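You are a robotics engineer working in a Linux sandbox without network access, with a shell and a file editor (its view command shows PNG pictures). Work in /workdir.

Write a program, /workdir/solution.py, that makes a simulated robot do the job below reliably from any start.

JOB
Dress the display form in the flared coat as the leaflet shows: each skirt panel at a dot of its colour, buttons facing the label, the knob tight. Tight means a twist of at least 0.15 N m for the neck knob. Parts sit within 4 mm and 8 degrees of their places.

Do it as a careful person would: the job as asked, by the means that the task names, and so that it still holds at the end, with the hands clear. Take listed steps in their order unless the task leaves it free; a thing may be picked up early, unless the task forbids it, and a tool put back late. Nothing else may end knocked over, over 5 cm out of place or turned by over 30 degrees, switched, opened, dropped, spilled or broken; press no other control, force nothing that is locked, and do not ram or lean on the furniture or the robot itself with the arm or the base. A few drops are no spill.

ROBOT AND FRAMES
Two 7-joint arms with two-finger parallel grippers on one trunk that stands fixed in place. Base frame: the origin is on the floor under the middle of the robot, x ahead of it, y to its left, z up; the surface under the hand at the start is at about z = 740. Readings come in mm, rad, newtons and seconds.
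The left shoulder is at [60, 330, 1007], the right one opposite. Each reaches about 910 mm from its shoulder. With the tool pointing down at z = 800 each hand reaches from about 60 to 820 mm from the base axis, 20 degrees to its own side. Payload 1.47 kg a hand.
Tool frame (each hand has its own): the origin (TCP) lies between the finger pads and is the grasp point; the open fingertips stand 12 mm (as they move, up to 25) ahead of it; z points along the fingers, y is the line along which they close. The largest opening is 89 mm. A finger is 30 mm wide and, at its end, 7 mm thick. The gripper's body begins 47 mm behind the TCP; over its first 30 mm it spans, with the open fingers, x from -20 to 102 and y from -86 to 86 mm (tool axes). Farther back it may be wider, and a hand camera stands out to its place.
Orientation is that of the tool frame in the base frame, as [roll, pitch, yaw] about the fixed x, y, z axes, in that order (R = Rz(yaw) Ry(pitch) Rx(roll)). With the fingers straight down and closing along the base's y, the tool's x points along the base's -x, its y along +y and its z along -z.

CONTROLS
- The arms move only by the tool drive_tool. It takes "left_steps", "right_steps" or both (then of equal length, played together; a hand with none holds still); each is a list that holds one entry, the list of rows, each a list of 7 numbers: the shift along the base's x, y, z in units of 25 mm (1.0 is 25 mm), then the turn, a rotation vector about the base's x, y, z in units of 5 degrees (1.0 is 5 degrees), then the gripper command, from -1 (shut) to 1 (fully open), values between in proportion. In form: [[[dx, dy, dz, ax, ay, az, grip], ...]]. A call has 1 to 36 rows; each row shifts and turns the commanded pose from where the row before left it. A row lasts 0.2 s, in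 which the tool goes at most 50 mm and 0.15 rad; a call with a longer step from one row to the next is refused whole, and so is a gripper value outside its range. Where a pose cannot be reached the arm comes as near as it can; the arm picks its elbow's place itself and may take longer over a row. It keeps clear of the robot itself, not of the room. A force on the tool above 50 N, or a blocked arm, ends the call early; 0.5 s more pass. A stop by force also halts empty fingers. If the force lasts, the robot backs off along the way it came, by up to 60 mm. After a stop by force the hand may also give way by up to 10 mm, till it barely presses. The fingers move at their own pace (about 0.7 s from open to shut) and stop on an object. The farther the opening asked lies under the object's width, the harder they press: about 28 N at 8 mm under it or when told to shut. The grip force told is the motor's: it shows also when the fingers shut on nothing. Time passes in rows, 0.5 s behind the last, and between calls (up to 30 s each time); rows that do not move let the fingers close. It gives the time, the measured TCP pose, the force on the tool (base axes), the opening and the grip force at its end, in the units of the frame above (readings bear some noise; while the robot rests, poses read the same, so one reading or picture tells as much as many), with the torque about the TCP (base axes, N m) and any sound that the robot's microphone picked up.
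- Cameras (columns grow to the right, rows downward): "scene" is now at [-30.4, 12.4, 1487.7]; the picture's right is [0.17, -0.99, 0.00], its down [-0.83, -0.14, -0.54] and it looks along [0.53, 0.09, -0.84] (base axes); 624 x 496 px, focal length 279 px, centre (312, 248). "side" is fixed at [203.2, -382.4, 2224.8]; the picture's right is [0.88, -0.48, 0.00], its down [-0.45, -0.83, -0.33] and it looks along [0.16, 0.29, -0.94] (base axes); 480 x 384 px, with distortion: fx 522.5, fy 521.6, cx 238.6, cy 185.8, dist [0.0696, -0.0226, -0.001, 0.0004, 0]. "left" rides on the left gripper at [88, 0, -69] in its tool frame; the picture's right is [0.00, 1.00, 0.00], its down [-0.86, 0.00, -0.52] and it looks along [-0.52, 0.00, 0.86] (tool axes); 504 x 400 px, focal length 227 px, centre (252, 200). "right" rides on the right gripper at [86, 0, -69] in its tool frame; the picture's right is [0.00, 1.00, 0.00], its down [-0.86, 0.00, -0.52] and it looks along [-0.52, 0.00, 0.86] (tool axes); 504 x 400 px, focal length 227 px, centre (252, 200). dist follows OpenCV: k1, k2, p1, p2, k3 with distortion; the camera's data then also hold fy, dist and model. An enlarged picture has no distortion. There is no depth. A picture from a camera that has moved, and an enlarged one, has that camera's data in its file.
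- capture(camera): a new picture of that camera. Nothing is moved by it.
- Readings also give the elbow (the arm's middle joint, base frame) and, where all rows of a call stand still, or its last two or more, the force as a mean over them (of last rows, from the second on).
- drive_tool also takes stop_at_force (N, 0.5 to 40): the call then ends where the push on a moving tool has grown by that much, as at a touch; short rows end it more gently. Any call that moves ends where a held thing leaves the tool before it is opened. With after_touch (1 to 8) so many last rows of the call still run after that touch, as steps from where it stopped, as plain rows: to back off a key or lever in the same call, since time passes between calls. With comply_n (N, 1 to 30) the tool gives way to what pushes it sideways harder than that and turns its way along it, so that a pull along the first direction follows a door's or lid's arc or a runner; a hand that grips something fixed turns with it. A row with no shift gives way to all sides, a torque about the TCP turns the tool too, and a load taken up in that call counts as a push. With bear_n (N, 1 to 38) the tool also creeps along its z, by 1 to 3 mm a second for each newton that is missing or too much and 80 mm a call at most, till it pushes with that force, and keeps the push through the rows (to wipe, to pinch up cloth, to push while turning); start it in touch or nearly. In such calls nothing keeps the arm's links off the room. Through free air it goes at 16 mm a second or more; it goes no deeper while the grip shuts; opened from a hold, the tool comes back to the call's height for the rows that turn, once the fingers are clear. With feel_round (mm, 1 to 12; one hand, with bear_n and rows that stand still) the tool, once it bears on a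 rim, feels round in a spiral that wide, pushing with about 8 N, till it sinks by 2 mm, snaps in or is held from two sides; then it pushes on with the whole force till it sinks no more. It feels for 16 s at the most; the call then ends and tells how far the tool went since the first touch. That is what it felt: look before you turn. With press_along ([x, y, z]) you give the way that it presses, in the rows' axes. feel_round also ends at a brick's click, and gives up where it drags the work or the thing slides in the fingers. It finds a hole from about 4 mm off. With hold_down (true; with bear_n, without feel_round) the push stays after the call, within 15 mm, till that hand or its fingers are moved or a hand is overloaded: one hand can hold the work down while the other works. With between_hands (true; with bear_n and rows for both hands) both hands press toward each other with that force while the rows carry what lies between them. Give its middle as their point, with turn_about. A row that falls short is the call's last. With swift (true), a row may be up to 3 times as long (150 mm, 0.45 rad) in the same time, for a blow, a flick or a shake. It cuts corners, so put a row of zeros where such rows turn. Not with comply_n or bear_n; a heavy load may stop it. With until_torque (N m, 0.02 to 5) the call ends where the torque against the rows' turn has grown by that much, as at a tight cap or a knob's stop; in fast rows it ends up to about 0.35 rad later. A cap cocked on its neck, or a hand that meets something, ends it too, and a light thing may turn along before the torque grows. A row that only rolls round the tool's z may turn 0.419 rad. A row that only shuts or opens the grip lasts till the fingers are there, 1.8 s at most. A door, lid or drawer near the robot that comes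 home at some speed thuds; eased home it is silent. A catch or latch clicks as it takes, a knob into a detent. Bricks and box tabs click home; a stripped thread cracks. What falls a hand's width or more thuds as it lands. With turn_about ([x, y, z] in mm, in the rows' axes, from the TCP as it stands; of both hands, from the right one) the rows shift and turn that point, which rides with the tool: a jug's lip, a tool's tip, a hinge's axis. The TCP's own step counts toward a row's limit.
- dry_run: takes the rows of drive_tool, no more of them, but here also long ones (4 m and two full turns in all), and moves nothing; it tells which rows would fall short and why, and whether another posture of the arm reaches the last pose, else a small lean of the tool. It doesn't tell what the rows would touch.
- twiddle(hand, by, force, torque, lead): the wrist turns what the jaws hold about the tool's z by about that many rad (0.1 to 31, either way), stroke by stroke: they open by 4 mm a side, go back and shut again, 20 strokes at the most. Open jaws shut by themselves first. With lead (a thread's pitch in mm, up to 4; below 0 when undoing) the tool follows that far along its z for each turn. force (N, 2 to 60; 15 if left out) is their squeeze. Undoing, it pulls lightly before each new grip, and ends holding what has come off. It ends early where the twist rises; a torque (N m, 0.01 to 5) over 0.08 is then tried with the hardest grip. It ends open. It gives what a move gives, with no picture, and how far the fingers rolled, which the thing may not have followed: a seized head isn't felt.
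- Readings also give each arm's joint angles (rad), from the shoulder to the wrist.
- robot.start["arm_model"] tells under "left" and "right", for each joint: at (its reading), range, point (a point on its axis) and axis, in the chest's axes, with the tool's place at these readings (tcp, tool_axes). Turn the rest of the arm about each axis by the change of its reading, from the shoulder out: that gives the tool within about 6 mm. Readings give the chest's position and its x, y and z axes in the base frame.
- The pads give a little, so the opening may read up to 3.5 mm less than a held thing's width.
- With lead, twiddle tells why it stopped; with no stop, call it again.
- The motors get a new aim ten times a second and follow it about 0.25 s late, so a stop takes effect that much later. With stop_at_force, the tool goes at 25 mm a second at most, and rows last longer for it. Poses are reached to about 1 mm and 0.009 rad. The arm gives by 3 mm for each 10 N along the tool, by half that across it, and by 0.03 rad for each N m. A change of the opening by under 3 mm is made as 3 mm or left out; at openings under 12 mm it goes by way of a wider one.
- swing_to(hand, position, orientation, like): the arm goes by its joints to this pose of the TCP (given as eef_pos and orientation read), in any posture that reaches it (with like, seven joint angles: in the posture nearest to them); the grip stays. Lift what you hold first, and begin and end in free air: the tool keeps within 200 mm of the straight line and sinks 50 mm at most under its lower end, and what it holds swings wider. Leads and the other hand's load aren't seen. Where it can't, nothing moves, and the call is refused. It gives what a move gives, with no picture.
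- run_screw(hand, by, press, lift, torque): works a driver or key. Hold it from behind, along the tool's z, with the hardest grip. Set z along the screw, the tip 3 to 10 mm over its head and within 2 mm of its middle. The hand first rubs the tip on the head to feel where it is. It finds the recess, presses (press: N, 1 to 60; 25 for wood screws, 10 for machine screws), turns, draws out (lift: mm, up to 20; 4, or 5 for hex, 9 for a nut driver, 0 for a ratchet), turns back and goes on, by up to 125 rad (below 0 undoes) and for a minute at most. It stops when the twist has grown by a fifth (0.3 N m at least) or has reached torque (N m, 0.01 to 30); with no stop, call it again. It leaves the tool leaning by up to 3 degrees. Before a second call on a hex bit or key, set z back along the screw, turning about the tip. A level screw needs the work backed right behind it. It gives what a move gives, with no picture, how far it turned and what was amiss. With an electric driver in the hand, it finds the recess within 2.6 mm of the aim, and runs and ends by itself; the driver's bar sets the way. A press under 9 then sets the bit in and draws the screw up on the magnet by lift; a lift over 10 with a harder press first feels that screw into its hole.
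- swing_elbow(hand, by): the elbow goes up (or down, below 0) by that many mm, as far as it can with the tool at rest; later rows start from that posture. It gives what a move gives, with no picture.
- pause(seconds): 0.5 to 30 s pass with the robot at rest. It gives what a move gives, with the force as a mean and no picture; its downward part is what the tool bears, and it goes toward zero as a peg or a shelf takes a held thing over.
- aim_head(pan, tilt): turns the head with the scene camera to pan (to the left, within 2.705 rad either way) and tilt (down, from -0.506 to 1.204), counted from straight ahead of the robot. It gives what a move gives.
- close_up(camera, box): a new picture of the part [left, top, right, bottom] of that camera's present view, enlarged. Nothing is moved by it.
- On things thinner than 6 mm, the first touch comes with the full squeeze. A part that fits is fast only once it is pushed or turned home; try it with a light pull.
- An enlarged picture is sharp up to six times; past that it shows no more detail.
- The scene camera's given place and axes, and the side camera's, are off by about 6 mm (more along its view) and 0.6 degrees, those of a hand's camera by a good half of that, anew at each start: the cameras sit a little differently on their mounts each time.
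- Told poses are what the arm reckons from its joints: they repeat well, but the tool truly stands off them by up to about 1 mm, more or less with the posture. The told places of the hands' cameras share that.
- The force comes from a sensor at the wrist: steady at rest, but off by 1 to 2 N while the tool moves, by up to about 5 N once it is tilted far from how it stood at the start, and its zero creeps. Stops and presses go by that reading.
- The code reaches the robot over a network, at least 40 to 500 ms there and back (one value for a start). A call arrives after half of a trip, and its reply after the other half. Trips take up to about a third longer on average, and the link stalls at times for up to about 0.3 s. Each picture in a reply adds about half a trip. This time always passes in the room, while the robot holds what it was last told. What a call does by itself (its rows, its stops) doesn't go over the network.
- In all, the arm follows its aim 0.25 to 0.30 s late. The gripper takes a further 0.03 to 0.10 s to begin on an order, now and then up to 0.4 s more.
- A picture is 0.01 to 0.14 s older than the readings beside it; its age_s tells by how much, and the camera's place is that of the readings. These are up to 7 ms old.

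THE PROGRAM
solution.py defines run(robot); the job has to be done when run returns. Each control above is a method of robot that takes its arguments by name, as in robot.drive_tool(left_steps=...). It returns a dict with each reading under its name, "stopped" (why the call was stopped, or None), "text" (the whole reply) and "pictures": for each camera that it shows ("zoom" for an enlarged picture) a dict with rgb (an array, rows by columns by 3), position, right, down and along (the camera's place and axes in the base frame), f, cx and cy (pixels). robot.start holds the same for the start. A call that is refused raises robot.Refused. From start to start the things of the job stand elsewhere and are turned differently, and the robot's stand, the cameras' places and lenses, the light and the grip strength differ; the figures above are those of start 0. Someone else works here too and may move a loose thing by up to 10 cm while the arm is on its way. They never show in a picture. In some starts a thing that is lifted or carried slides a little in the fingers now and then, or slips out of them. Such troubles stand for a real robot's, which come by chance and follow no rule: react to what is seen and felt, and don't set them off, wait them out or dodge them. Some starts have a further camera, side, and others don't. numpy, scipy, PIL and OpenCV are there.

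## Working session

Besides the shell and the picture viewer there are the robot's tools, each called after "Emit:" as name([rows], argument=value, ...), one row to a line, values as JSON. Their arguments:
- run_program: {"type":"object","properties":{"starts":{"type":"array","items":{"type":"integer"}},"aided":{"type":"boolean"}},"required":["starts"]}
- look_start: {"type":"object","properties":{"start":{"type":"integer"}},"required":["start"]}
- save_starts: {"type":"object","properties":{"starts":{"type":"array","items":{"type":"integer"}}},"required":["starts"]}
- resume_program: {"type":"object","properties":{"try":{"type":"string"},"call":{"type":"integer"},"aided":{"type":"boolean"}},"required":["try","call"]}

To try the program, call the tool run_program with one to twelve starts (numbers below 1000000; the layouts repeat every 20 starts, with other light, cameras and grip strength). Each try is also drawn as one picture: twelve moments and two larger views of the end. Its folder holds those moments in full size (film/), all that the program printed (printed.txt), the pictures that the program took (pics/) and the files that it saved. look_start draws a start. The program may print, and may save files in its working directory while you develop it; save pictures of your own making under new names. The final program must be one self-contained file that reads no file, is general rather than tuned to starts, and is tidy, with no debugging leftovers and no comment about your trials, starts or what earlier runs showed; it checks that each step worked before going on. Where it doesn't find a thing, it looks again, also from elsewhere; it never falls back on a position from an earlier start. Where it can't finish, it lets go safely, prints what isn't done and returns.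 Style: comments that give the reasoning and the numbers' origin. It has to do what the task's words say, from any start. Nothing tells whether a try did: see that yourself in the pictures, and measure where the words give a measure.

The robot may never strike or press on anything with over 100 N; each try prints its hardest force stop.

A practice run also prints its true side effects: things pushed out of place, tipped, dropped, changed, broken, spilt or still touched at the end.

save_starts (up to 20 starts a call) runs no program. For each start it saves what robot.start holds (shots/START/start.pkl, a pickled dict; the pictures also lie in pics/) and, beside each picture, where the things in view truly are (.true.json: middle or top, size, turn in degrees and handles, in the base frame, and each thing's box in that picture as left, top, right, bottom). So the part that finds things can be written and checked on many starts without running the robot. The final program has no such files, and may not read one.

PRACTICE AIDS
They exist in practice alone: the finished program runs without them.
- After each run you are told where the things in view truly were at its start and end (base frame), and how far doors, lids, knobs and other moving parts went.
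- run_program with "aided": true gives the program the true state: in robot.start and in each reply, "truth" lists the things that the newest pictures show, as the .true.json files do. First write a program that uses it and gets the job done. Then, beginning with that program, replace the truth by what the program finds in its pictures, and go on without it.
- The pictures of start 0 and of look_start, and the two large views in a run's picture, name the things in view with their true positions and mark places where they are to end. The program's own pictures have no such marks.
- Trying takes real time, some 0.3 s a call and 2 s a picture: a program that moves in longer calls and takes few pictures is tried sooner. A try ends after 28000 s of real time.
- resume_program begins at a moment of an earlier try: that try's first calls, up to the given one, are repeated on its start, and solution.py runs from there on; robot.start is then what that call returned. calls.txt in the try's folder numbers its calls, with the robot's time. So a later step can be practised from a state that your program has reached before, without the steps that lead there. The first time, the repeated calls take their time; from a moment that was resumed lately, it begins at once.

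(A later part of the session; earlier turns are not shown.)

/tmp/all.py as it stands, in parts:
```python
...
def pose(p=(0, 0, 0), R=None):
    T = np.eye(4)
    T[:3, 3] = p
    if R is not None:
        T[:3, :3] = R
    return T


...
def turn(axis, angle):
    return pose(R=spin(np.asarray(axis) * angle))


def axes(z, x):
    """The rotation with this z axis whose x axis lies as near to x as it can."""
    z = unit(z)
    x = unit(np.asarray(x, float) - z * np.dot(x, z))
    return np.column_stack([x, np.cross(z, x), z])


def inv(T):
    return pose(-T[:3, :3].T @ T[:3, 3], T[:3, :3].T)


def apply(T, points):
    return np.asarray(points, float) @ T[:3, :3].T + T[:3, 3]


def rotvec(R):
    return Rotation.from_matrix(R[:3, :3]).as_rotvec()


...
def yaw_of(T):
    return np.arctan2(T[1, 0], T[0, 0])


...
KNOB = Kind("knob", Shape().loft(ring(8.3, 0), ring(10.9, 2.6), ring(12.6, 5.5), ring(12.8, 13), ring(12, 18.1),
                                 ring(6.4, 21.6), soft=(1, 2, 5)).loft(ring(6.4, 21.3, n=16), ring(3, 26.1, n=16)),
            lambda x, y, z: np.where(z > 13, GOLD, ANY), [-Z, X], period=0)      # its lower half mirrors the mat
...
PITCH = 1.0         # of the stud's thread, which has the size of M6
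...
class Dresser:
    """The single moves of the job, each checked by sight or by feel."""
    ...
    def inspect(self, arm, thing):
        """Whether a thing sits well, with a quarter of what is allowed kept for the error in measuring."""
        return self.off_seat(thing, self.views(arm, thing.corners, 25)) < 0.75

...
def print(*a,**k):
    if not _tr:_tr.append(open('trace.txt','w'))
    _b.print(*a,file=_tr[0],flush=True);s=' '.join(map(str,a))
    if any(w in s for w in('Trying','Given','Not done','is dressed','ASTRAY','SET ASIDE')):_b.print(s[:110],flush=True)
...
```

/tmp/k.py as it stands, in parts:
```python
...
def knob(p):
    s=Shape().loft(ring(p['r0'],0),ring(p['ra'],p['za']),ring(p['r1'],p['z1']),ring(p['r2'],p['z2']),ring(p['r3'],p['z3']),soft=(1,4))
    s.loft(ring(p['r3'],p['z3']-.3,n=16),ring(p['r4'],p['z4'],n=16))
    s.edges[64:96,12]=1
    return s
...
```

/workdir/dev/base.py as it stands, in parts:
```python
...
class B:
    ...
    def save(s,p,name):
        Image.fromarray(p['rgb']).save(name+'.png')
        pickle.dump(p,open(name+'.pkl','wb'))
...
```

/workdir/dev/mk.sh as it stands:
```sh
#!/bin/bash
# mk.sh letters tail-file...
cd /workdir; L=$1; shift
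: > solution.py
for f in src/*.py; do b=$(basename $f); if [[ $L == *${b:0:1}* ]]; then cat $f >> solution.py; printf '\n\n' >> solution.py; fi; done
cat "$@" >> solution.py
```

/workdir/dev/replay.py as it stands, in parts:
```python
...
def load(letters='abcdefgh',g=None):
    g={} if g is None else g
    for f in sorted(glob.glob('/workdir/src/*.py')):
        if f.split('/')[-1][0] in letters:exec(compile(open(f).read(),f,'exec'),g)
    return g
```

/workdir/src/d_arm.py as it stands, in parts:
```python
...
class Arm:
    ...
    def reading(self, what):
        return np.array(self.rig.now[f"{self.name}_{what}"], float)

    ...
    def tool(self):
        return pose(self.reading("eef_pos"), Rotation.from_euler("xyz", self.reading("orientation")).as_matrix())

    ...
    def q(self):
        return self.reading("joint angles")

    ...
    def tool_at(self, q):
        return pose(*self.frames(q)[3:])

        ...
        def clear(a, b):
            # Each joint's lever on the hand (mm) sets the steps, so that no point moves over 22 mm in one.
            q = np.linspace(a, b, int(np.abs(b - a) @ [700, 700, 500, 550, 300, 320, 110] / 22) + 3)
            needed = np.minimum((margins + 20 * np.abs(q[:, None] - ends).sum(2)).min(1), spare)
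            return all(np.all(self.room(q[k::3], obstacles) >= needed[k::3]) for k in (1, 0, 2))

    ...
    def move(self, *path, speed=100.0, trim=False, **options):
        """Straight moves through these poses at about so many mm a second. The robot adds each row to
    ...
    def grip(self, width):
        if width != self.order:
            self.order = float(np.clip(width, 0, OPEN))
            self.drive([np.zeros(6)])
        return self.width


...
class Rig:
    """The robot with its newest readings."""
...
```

View /tmp/m.png

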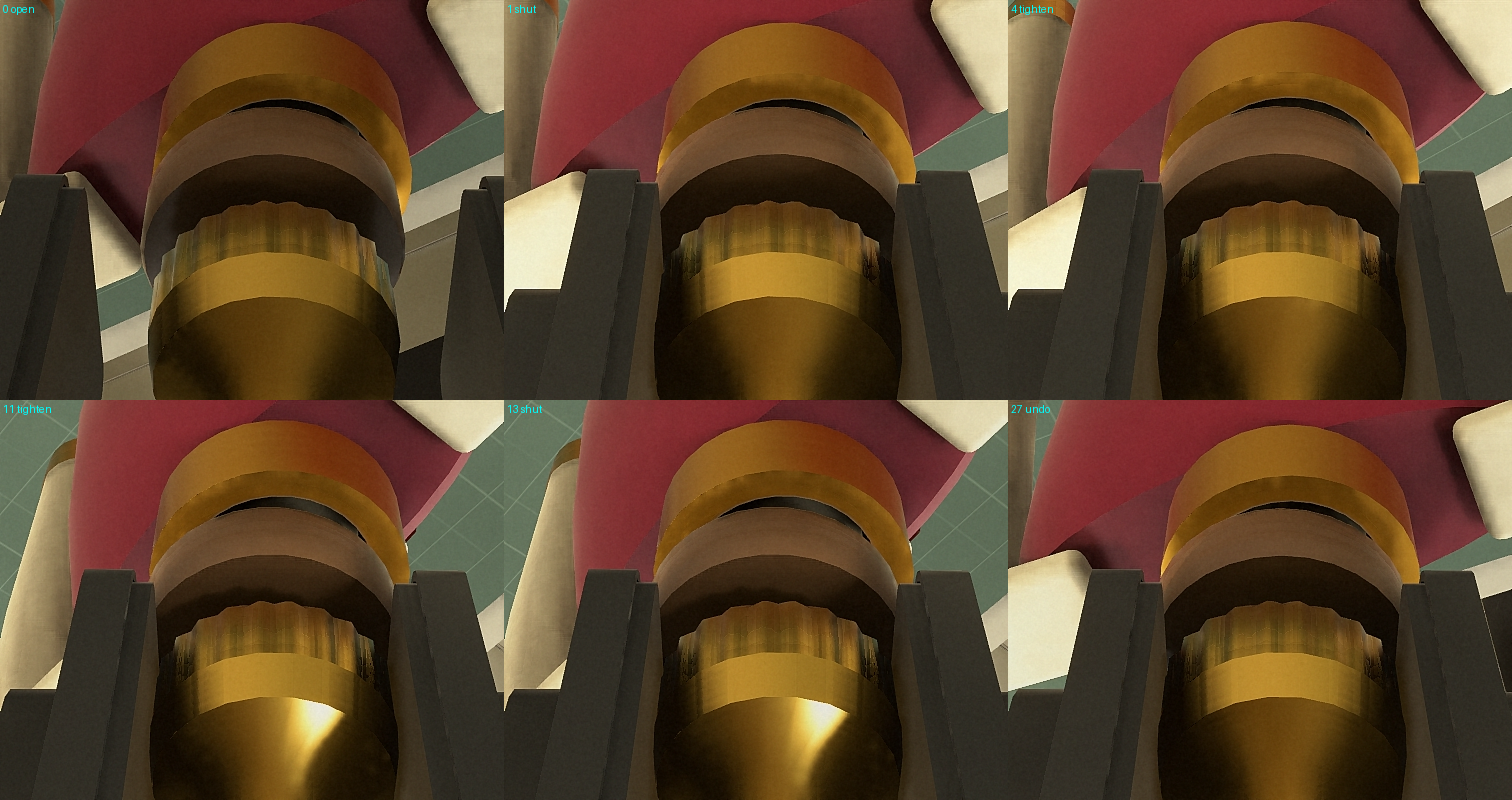

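```bash
cd /workdir && cat > dev/kymo.py <<'E'
import pickle,sys,numpy as np
from PIL import Image,ImageDraw
L=pickle.load(open(sys.argv[1],'rb'));hand=sys.argv[2];y0=int(sys.argv[3]) if len(sys.argv)>3 else 196
n=len(L);rows=(n+1)//2
W=Image.new('RGB',(1500,rows*72))
for k,(tag,r,p) in enumerate(L):
    im=Image.fromarray(p['rgb']).crop((170,y0,380,y0+24)).resize((630,72),Image.BICUBIC)
    x=k//rows*750;W.paste(im,(x+110,k%rows*72))
    ImageDraw.Draw(W).text((x+2,k%rows*72+20),f"{k} {tag}\n{r[hand+'_wrist_torque'][2]} {r[hand+'_orientation'][2]:.2f}",fill=(0,255,255))
W.save('/tmp/m.png')
E
python3 dev/kymo.py runs/043_start185/knob.pkl right
```

```text
(no output)
```

View /tmp/m.png

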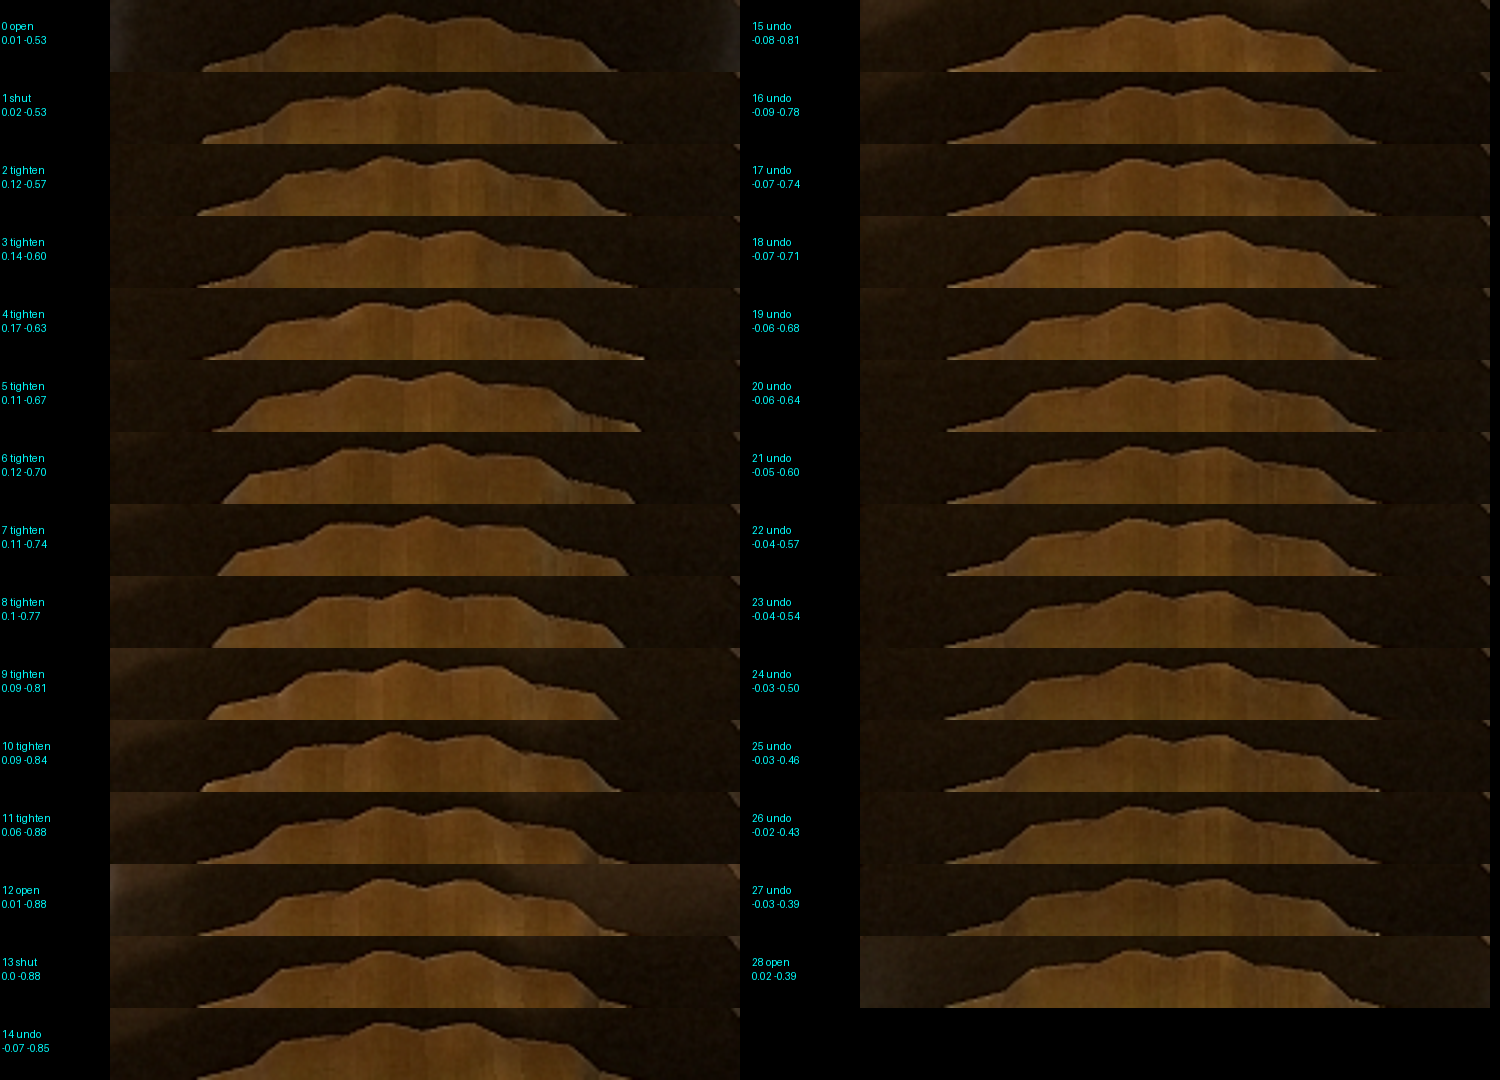

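```bash
cd /workdir && cat > dev/knobprobe2.py <<'E'
import numpy as np, pickle
def run(robot):
    r=robot.pause(seconds=0.5)
    hand=min(('left','right'),key=lambda h:abs(r[h+'_eef_pos'][2]-1040)+abs(r[h+'_width']-39))
    log=[];out=[]
    def show(tag,r):
        out.append(f"{tag[0]} {r[hand+'_orientation'][2]:.3f} {r[hand+'_wrist_torque'][2]:+.2f}")
        c=robot.close_up(camera=hand,box=[200,190,304,272]);log.append((tag,{k:v for k,v in r.items() if k!='pictures'},c['pictures']['zoom']))
        return r
    drive=lambda rows,**k:robot.drive_tool(**{hand+'_steps':[rows]},**k)
    show('open',r)
    r=show('shut',drive([[0,0,0,0,0,0,-1]]*3));print(hand,r[hand+'_grasp_force'],r[hand+'_width'])
    for i in range(12):show('undo',drive([[0,0,0,0,0,0.9,-1]]+[[0,0,0,0,0,0,-1]]*2))
    for i in range(15):show('tighten',drive([[0,0,0,0,0,-0.9,-1]]+[[0,0,0,0,0,0,-1]]*2))
    show('open',drive([[0,0,0,0,0,0,-0.1]]*3))
    print('; '.join(out))
    pickle.dump(log,open('knob.pkl','wb'))
E
cp dev/knobprobe2.py solution.py
```

```text
(no output)
```

Emit:
resume_program(try="038_start178", call=577)

```text
start 178: the program ran to its end; ended at 1293 s after 60 calls; force stops 0; side effects: none; picture: runs/044_start178/film.png
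truly, at the start (base frame, mm): skirt panel middle [308.0, 273.0, 755.0], turned 180.0 degrees; skirt panel middle [374.0, 273.0, 755.0], turned 180.0 degrees; skirt panel middle [440.0, 273.0, 755.0], turned 180.0 degrees; skirt panel middle [506.0, 273.0, 755.0], turned 180.0 degrees; skirt panel middle [572.0, 273.0, 755.0], turned 180.0 degrees; skirt panel middle [308.0, -153.0, 755.0], turned 0.0 degrees; skirt panel middle [374.0, -153.0, 755.0], turned 0.0 degrees; skirt panel middle [440.0, -153.0, 755.0], turned 0.0 degrees; skirt panel middle [506.0, -153.0, 755.0], turned 0.0 degrees; skirt panel middle [572.0, -153.0, 755.0], turned 0.0 degrees; coat sleeve middle [520.0, 457.0, 816.0], turned 90.0 degrees; coat sleeve middle [520.0, 393.0, 816.0], turned -90.0 degrees; waist belt middle [377.0, -369.0, 755.0], turned 164.0 degrees; coat bodice middle [439.0, 425.0, 799.0], turned -123.0 degrees; stand collar middle [279.0, -336.0, 755.0], turned 50.0 degrees; neck disc middle [495.0, -300.0, 753.0], turned -90.0 degrees
truly, at the end (base frame, mm): skirt panel middle [501.0, 30.0, 830.0], turned 54.0 degrees; skirt panel middle [442.0, 110.0, 830.0], turned -161.0 degrees; skirt panel middle [501.0, 92.0, 830.0], turned 126.0 degrees; skirt panel middle [443.0, 11.0, 830.0], turned -18.0 degrees; skirt panel middle [406.0, 60.0, 830.0], turned -90.0 degrees; skirt panel middle [417.0, 29.0, 830.0], turned -54.0 degrees; skirt panel middle [474.0, 111.0, 830.0], turned 162.0 degrees; skirt panel middle [476.0, 11.0, 830.0], turned 18.0 degrees; skirt panel middle [416.0, 91.0, 830.0], turned -126.0 degrees; skirt panel middle [511.0, 62.0, 830.0], turned 90.0 degrees; coat sleeve middle [459.0, 110.0, 941.0], turned 90.0 degrees; coat sleeve middle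 [459.0, 11.0, 941.0], turned -89.0 degrees; waist belt middle [458.0, 60.0, 898.0], turned 142.0 degrees; coat bodice middle [459.0, 60.0, 954.0], turned -89.0 degrees; stand collar middle [458.0, 60.0, 993.0], turned 76.0 degrees; neck disc middle [459.0, 61.0, 1008.0], turned -34.0 degrees
right 22.6 25.7
o 0.967 +0.01; s 0.967 +0.04; u 1.039 -0.10; u 1.115 -0.12; u 1.192 -0.13; u 1.274 -0.12; u 1.351 -0.09; u 1.428 -0.07; u 1.510 -0.06; u 1.586 -0.04; u 1.668 -0.04; u 1.744 -0.03; u 1.822 -0.03; u 1.903 -0.02; t 1.833 +0.06; t 1.751 +0.06; t 1.669 +0.08; t 1.592 +0.10; t 1.517 +0.10; t 1.436 +0.11; t 1.358 +0.13; t 1.281 +0.15; t 1.204 +0.15; t 1.126 +0.13; t 1.047 +0.19; t 0.969 +0.15; t 0.887 +0.11; t 0.812 +0.08; t 0.733 +0.12; o 0.731 +0.02
```

```bash
cd /workdir && cp final_v2.py solution.py; python3 dev/kymo.py runs/044_start178/knob.pkl right 196
```

```text
(no output)
```

View /tmp/m.png

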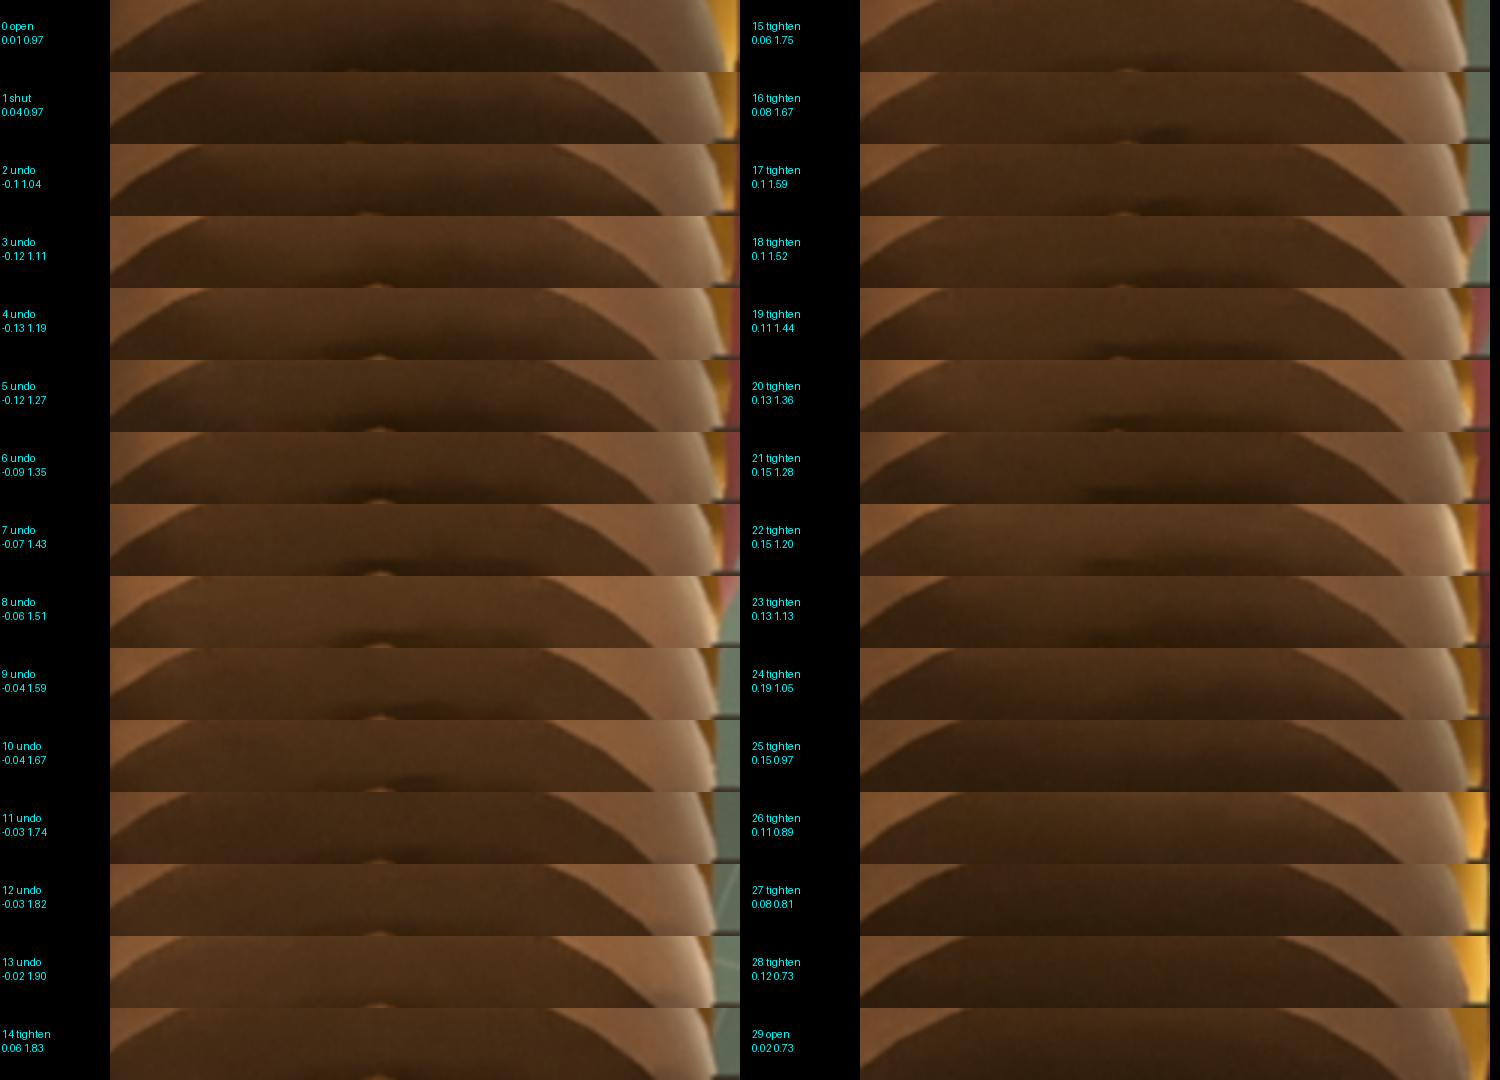

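```bash
cd /workdir && python3 dev/kymo.py runs/044_start178/knob.pkl right 215
```

```text
(no output)
```

View /tmp/m.png

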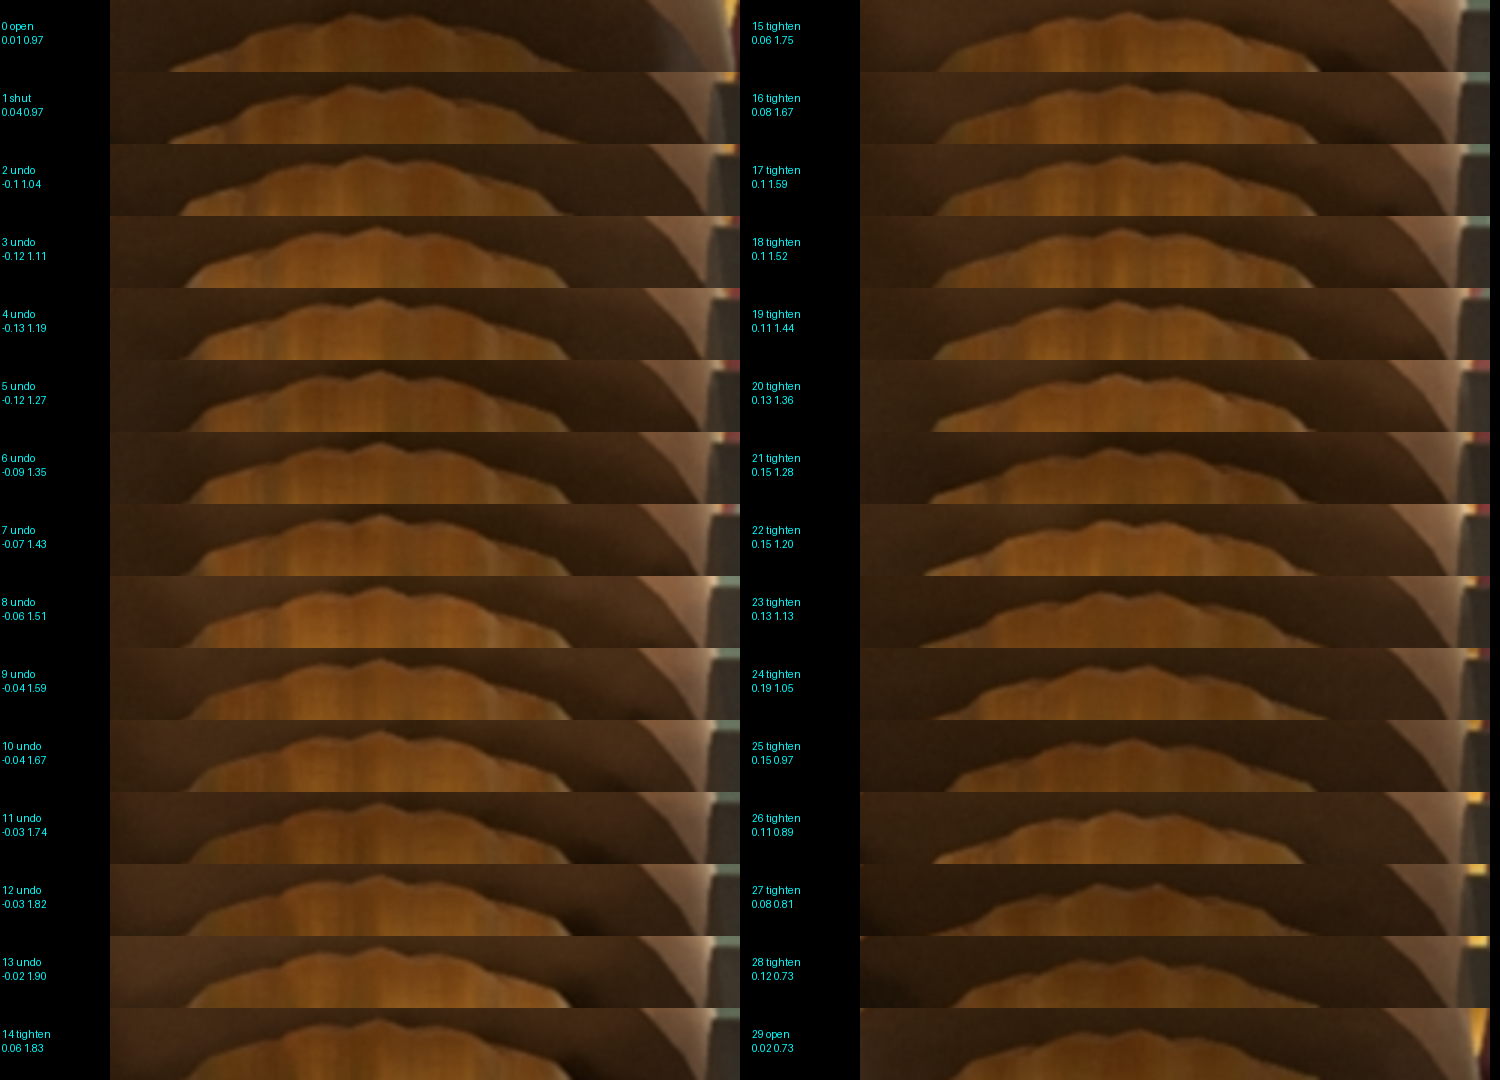

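```bash
cd /workdir && sed -n 1,417p src/d_arm.py | grep -n "def \|class \|REST" ; sed -n '/def move/,/def grip/p' src/d_arm.py; sed -n '/def grip/,/^    def [a-z_]*(self, .*goal/p' src/d_arm.py | head -30; cat dev/dbg.py | head -70; cat dev/t10.py
```

```text
5:def block(T, half):
9:    def distance(points):
15:def column(T, r0, r1, height):
19:    def distance(points):
27:def clearance(balls, obstacles):
35:def ball_gap(a, b):
40:def carried(balls, R, p):
46:def placed(balls, T):
50:def about(axis, angle):
63:def tip(width):
69:def hand_balls(width):
86:class Arm:
94:    REST = np.array([-1.25, -0.2, 0, 1.75, 0, 1.6, 0])
102:    def __init__(self, rig, name):
118:    def reading(self, what):
122:    def tool(self):
126:    def links(self):
133:    def q(self):
137:    def width(self):
141:    def holds(self):
146:    def other(self):
151:    def frames(self, q):
160:    def tool_at(self, q):
163:    def postures(self, T, step=0.025):
192:    def may_reach(self, T):
197:    def slack(self, q):
201:    def link_balls(self, q):
207:    def balls(self):
212:    def rough_balls(self, q):
218:    def room_for_links(self, q, obstacles, other):
228:    def best_postures(self, T, obstacles, near=None, other=None, count=1):
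257:    def follow(self, q, path, obstacles, other):
275:    def room(self, q, obstacles):
283:    def strays(self, *route):
289:    def route(self, goal, obstacles, seed=0):
296:        def clear(a, b):
333:    def swing(self, goal, obstacles):
349:    def _leg(self, q, halvings=5):
368:    def drive(self, steps, **options):
379:    def move(self, *path, speed=100.0, trim=False, **options):
396:    def grip(self, width):
403:def camera_pose(picture):
407:class Rig:
410:    def __init__(self, robot):
414:    def call(self, control, **arguments):
    def move(self, *path, speed=100.0, trim=False, **options):
        """Straight moves through these poses at about so many mm a second. The robot adds each row to
        its last aim, not to where the tool is; trim makes up for what the tool has lagged behind."""
        here, steps = self.aim, []
        if trim or max(gap(here, self.tool) * np.array([1, 100])) > 2.5:
            here = self.tool
        for T in path:
            step = np.r_[T[:3, 3] - here[:3, 3], rotvec(T[:3, :3] @ here[:3, :3].T)]
            # A row lasts 0.2 s. A turn counts as the way of a point 200 mm off, which keeps it under the rows' limit.
            n = int(max(np.linalg.norm(step[:3]), 200 * np.linalg.norm(step[3:])) / (0.2 * speed)) + 1
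            steps += [step / n] * n
            self.aim = pose(self.aim[:3, 3] + step[:3], spin(step[3:]) @ self.aim[:3, :3])
            here = T
        if max(gap(self.aim, here) * np.array([1, 100])) > 2.5:
            self.aim = here
        return self.drive(steps, **options)

    def grip(self, width):
    def grip(self, width):
        if width != self.order:
            self.order = float(np.clip(width, 0, OPEN))
            self.drive([np.zeros(6)])
        return self.width


def camera_pose(picture):
    return pose(picture["position"], axes(picture["along"], picture["right"]))


class Rig:
    """The robot with its newest readings."""

    def __init__(self, robot):
        self.robot, self.now = robot, dict(robot.start)
        self.arms = {name: Arm(self, name) for name in HANDS}

    def call(self, control, **arguments):
        reply = getattr(self.robot, control)(**arguments)
        self.now.update(reply)
        return reply
# dev hooks: overlays, checkpoints, timing
import os,glob
_n=[0]
def _draw(view,bodies):
    im=view.rgb.copy()
    for b,col in bodies:
        for u in view.outline(b,4)[1].round().astype(int):im[u[1],u[0]]=col
    return im
def _save(self,name,views,main):
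    w=self.world;ims=[_draw(v,[(t,(0,255,255) if t in main else (0,255,0)) for t in w.things]) for v in views]
    W=np.zeros((500,sum(i.shape[1] for i in ims),3),np.uint8);x=0
    for i in ims:W[:i.shape[0],x:x+i.shape[1]]=i[:500];x+=i.shape[1]
    Image.fromarray(W).save(f'o{self.rig.robot.n:04d}_{name}.jpg',quality=88)
def _wrap(cls,name,after):
    f=getattr(cls,name)
    def g(self,*a,**k):
        r=f(self,*a,**k);after(self,r,*a,**k);return r
    setattr(cls,name,g)
def _p(self,*a):print(f'[{self.rig.robot.n} {self.rig.now["time"]:.0f}s]',*a,flush=True)
def _tw(T):t=twist(T);t[3:]/=DEG;return t.round(1)
_refit=Dresser.refit
def refit(self,thing,views,*a,**k):
    T0=thing.T;r=_refit(self,thing,views,*a,**k)
    self._v=views
    if not getattr(self,'_rev',0) or r<.6:_p(self,'refit',thing.kind.name,round(r,2),len(views),'moved',_tw(inv(T0)@thing.T))
    if thing.carrier is None or r<.7:_save(self,'refit',views,[thing])
    return r
Dresser.refit=refit
def _sight(self,r,arm,thing,seat):
    _p(self,'  sight',_tw(inv(seat.base.T@seat.T)@thing.T),'F',arm.reading('contact_force').round(1),'w',arm.width);_save(self,'sight',self._v,[thing])
_wrap(Dresser,'sight',_sight)
def _insp(self,r,arm,thing):
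    _p(self,'INSPECT',thing.kind.name,r,_tw(inv(thing.seat.base.T@thing.seat.T)@thing.T),'form',self.world.form.T[:3,3].round(1),round(yaw_of(self.world.form.T)/DEG,1));_save(self,'inspect',self._v,[thing])
_wrap(Dresser,'inspect',_insp)
def _take(self,r,st,**k):
    g=st.grip;_p(self,'take',st.stop.thing.kind.name,st.arm.name,r,'cost',round(st.cost,1),'grip',[i for i,h in enumerate(GRIPS[st.stop.thing.kind]) if h.T is g.T],'w',st.arm.width,'F',st.arm.reading('contact_force').round(1))
_wrap(Dresser,'clasp',_take)
def _drive(self,r,*a,**k):
    if not r:print(f'[{self.rig.robot.n}]    stopped:',self.rig.now['stopped'][11:75],self.reading('contact_force').round(1),flush=True)
_wrap(Arm,'drive',_drive)
KINDS={k.name:k for k in [FORM,*PANELS.values(),BELT,BODICE,SLEEVE,RACK,COLLAR,DISC,KNOB]}
def checkpoint(d,name=''):
    w=d.world;ix=lambda c:None if c is None else c.name if isinstance(c,Arm) else w.things.index(c)
    S=dict(things=[(t.kind.name,t.T,ix(t.carrier),t.seat and (ix(t.seat.base),t.seat.T)) for t in w.things],clutter=[c.__dict__ for c in w.clutter],
      w={k:getattr(w,k) for k in('table','mat','mat_half','casts','faces')},scene=w.scene_camera.prior,arms={a.name:(a.mount.T,a.order,a.load,a.aim) for a in w.arms},
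      start=Recorder.pack(None,d.rig.robot.start),now={k:v for k,v in d.rig.now.items() if k!='pictures'},extra={k:v for k,v in d.__dict__.items() if isinstance(v,np.ndarray)})
    pickle.dump(S,open(f'ck{d.rig.robot.n:04d}.pkl','wb'));_p(d,'checkpoint',name,round(_time.time()-_T0))
def restore(robot,path):
    S=pickle.load(open(path,'rb'));st=S['start'];st['pictures']={k:{**p,'rgb':cv2.imdecode(p['rgb'],1)} for k,p in st['pictures'].items()}
    live=robot.start;robot.start=st;robot.n=int(path[-8:-4]);d=Job(robot);w=d.world;d.rig.now.update(S['now']);d.rig.now.update({k:v for k,v in live.items() if k!='pictures'})
    w.upset=True;w.__dict__.update(S['w']);d.__dict__.update(S['extra']);w.scene_camera=Link(S['scene']);w.clutter=[]
    for c in S['clutter']:s=Shape();s.__dict__.update(c);w.clutter.append(s)
    for a in w.arms:m,a.order,a.load,a.aim=S['arms'][a.name];a.mount=Link(m)
    w.things=[Thing(KINDS[k],T) for k,T,_,_ in S['things']];w.form=w.things[0]
    for t,(k,T,c,seat) in zip(w.things,S['things']):
        if c is not None:t.put(T,d.rig.arms[c] if isinstance(c,str) else w.things[c])
        if c==0:t.loosen(SETTLED,T)
        if seat:t.seat=Seat(w.things[seat[0]],seat[1]);t.sits=True
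        if t.kind is RACK:t.shape=RACK.bulk
    return d
_T0=_time.time()

def _ck(self,r,*a):
    if not any(len(a.load) for a in self.world.arms):checkpoint(self)
_wrap(Job,'deliver',_ck)
_wrap(Job,'move_form',lambda self,r,a,p:_p(self,'FORM turned',round(a/DEG),self.world.form.T[:3,3].round(1),round(yaw_of(self.world.form.T)/DEG,1)))
_wrap(Job,'lay_down',lambda self,r,st,t:_p(self,'LAID',t.kind.name,t.middle.round(0),t.carrier))
_wrap(World,'survey',lambda self,r:print('survey',[(t.kind.name[:5],*t.middle.round(0).tolist()) for t in self.things if t.kind not in PANELS.values()],round(_time.time()-_T0)))
_fa=Job.find_again
def find_again(self,t):
_run=run
def run(robot):_run(Recorder(robot))
```

```bash
cd /workdir && sed -n '/def drive/,/def move/p' src/d_arm.py; sed -n '/def __init__(self, rig, name)/,/def reading/p' src/d_arm.py; cat > dev/t11.py <<'E'
import pickle
_release=Dresser.release
def probe(self,station,knob):
    arm=station.arm;out=[];pics=[];call=self.rig.call
    tq=lambda:float(arm.reading('wrist_torque')[2])
    def tw(by,torque):
        r=call('twiddle',hand=arm.name,by=by,lead=PITCH,torque=torque);arm.aim,arm.order=arm.tool,arm.width
        s=r['stopped'] or '-';out.append(f"tw{torque}:{r.get('fingers rolled') or 0:.1f}/{r.get('strokes')}:{'OK' if 'twist' in s else s[-9:]}");return 'twist' in s
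    def centre(at):
        "wrist to mid-range + at (in the tightening sense)"
        self.inspect(arm,knob);q=arm.q;d=q.copy();d[6]+=.1
        sense=np.sign(rotvec(inv(arm.tool_at(q))@arm.tool_at(d))[2]);rng=self.rig.robot.start['arm_model'][arm.name]
        mid=MID[0];a=(mid-q[6])*sense+at
        T=pose(apply(knob.T,(0,0,station.grip.T[2,3])),axes(-Z,arm.tool[:3,0]));arm.grip(39);arm.move(T,speed=10,stop_at_force=5)
        arm.move(*[T@turn(Z,a*t) for t in(.25,.5,.75,1)],speed=140);T=T@turn(Z,a);arm.move(T,speed=10,trim=True)
    def rows(a,n,still=2):
        arm.drive([np.r_[0,0,0,arm.tool[:3,2]*a]]*n+[np.zeros(6)]*still);arm.aim=arm.tool
    def undo(tag):
        centre(.4);zero=tq();L=[]
        def snap():
            p=call('close_up',camera=arm.name,box=[190,185,314,283])['pictures']['zoom'];L.append((yaw_of(arm.tool),tq()-zero,cv2.imencode('.png',p['rgb'])[1],p['f']))
        arm.grip(0);F=arm.reading('grasp_force');snap()
        for i in range(9):rows(-.1,1);snap()
        arm.grip(39);pics.append((tag,L));print(tag,f'F{F:.0f}',*out,'|',*[f'{-100*l[1]:.0f}' for l in L[1:]]);out.clear()
        pickle.dump(pics,open('knob.pkl','wb'))
    J=self.rig.robot.start['arm_model'][arm.name]
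    MID=[float(np.mean(arm.limits[6] if np.shape(arm.limits)[0]==7 else np.asarray(arm.limits)[:,6]))]
    out+=TW;undo('std')
    centre(0)
    for i in range(3):
        if tw(12,.24):break
    tw(3,.32);undo('extra')
    for i in range(2):centre(-1.1);arm.grip(0);rows(.41,5);arm.grip(39)
    undo('flick')
    centre(-1.0);arm.grip(0);rows(.05,36);arm.grip(39);undo('slow')
    centre(0);tw(12,.24)
TW=[]
_call=Rig.call
def call(self,c,**k):
    r=_call(self,c,**k)
    if c=='twiddle' and k['by']==31:TW.append(f"{r.get('fingers rolled') or 0:.1f}")
    return r
Rig.call=call
def release(self,station,thing,carrier=None):
    if thing.kind is KNOB and thing.seat and TW and not hasattr(self,'_probed'):
        self._probed=1
        try:probe(self,station,thing)
        except Exception:
            import traceback;print(traceback.format_exc()[-500:])
    _release(station,thing,carrier)
Dresser.release=release
E
grep -n "limits\|range" src/d_arm.py | head
```

```text
    def drive(self, steps, **options):
        """Plays steps (shift in mm, rotation vector in rad) at the opening last asked for. Tells
        whether they ran to their end."""
        rows = [[*(s[:3] / 25), *(s[3:] / (5 * DEG)), 2 * self.order / OPEN - 1] for s in steps]
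        for i in range(0, len(rows), 36):       # the most that one call takes
            batch = {f"{self.name}_steps": [np.array(rows[i:i + 36]).tolist()]}
            if self.rig.call("drive_tool", **batch, **options)["stopped"]:
                self.aim = self.tool
                return False
        return True

    def move(self, *path, speed=100.0, trim=False, **options):
    def __init__(self, rig, name):
        self.rig, self.name = rig, name
        model = rig.now["arm_model"][name]
        self.side = 1 if name == "left" else -1
        self.shoulder = np.add(rig.now["chest position"], model["point"][0])
        self.limits = np.array(model["range"]).T
        self.limits[1, 3] = 2.9         # folded farther, the forearm comes too near the arm's own base
        self.signs = np.where(np.arange(7) % 2, 1.0, np.sign(model["axis"][0][2]))
        self.order = OPEN               # the opening last asked for
        self.load = np.zeros((0, 4))    # balls round what the hand holds, in the tool's axes
        self.aim = self.tool            # the pose last asked for
        self.barred = []                # postures that it has failed to reach
        self._links = [Link(np.eye(4))]
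        self.told_mount = inv(self.tool) @ camera_pose(rig.now["pictures"][name])
        self.mount = Link(self.told_mount)      # where its camera sits on the tool

    def reading(self, what):
107:        self.limits = np.array(model["range"]).T
108:        self.limits[1, 3] = 2.9         # folded farther, the forearm comes too near the arm's own base
109:        self.signs = np.where(np.arange(7) % 2, 1.0, np.sign(model["axis"][0][2]))
154:        for j in range(7):
164:        """All postures that reach T. The last joint is stepped through its range. That fixes the
166:        q7 = np.arange(*self.limits[:, 6], step)
199:        return np.minimum(q - self.limits[0], self.limits[1] - q).min(-1)
229:        """The most comfortable clear postures at T with their costs: far from the joints' limits and
244:        joints = np.stack([R[j + 1][order][:, :, 1 if j % 2 else 2] for j in range(7)], 1)
263:            for i in range(1, n + 1):
```

```bash
cd /workdir && python3 - <<'E'
p='dev/t11.py';s=open(p).read()
s=s.replace("""    for i in range(2):centre(-1.1);arm.grip(0);rows(.41,5);arm.grip(39)
""","""    for i in range(2):
        centre(-1.1);arm.grip(0)
        try:rows(.41,5)
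        except self.rig.robot.Refused:out.append('refused');rows(.148,14)
        arm.grip(39)
""")
open(p,'w').write(s)
E
dev/mk.sh abcdefgh dev/t11.py && python3 -c "import runpy;runpy.run_path('solution.py')"
```

```text
(no output)
```

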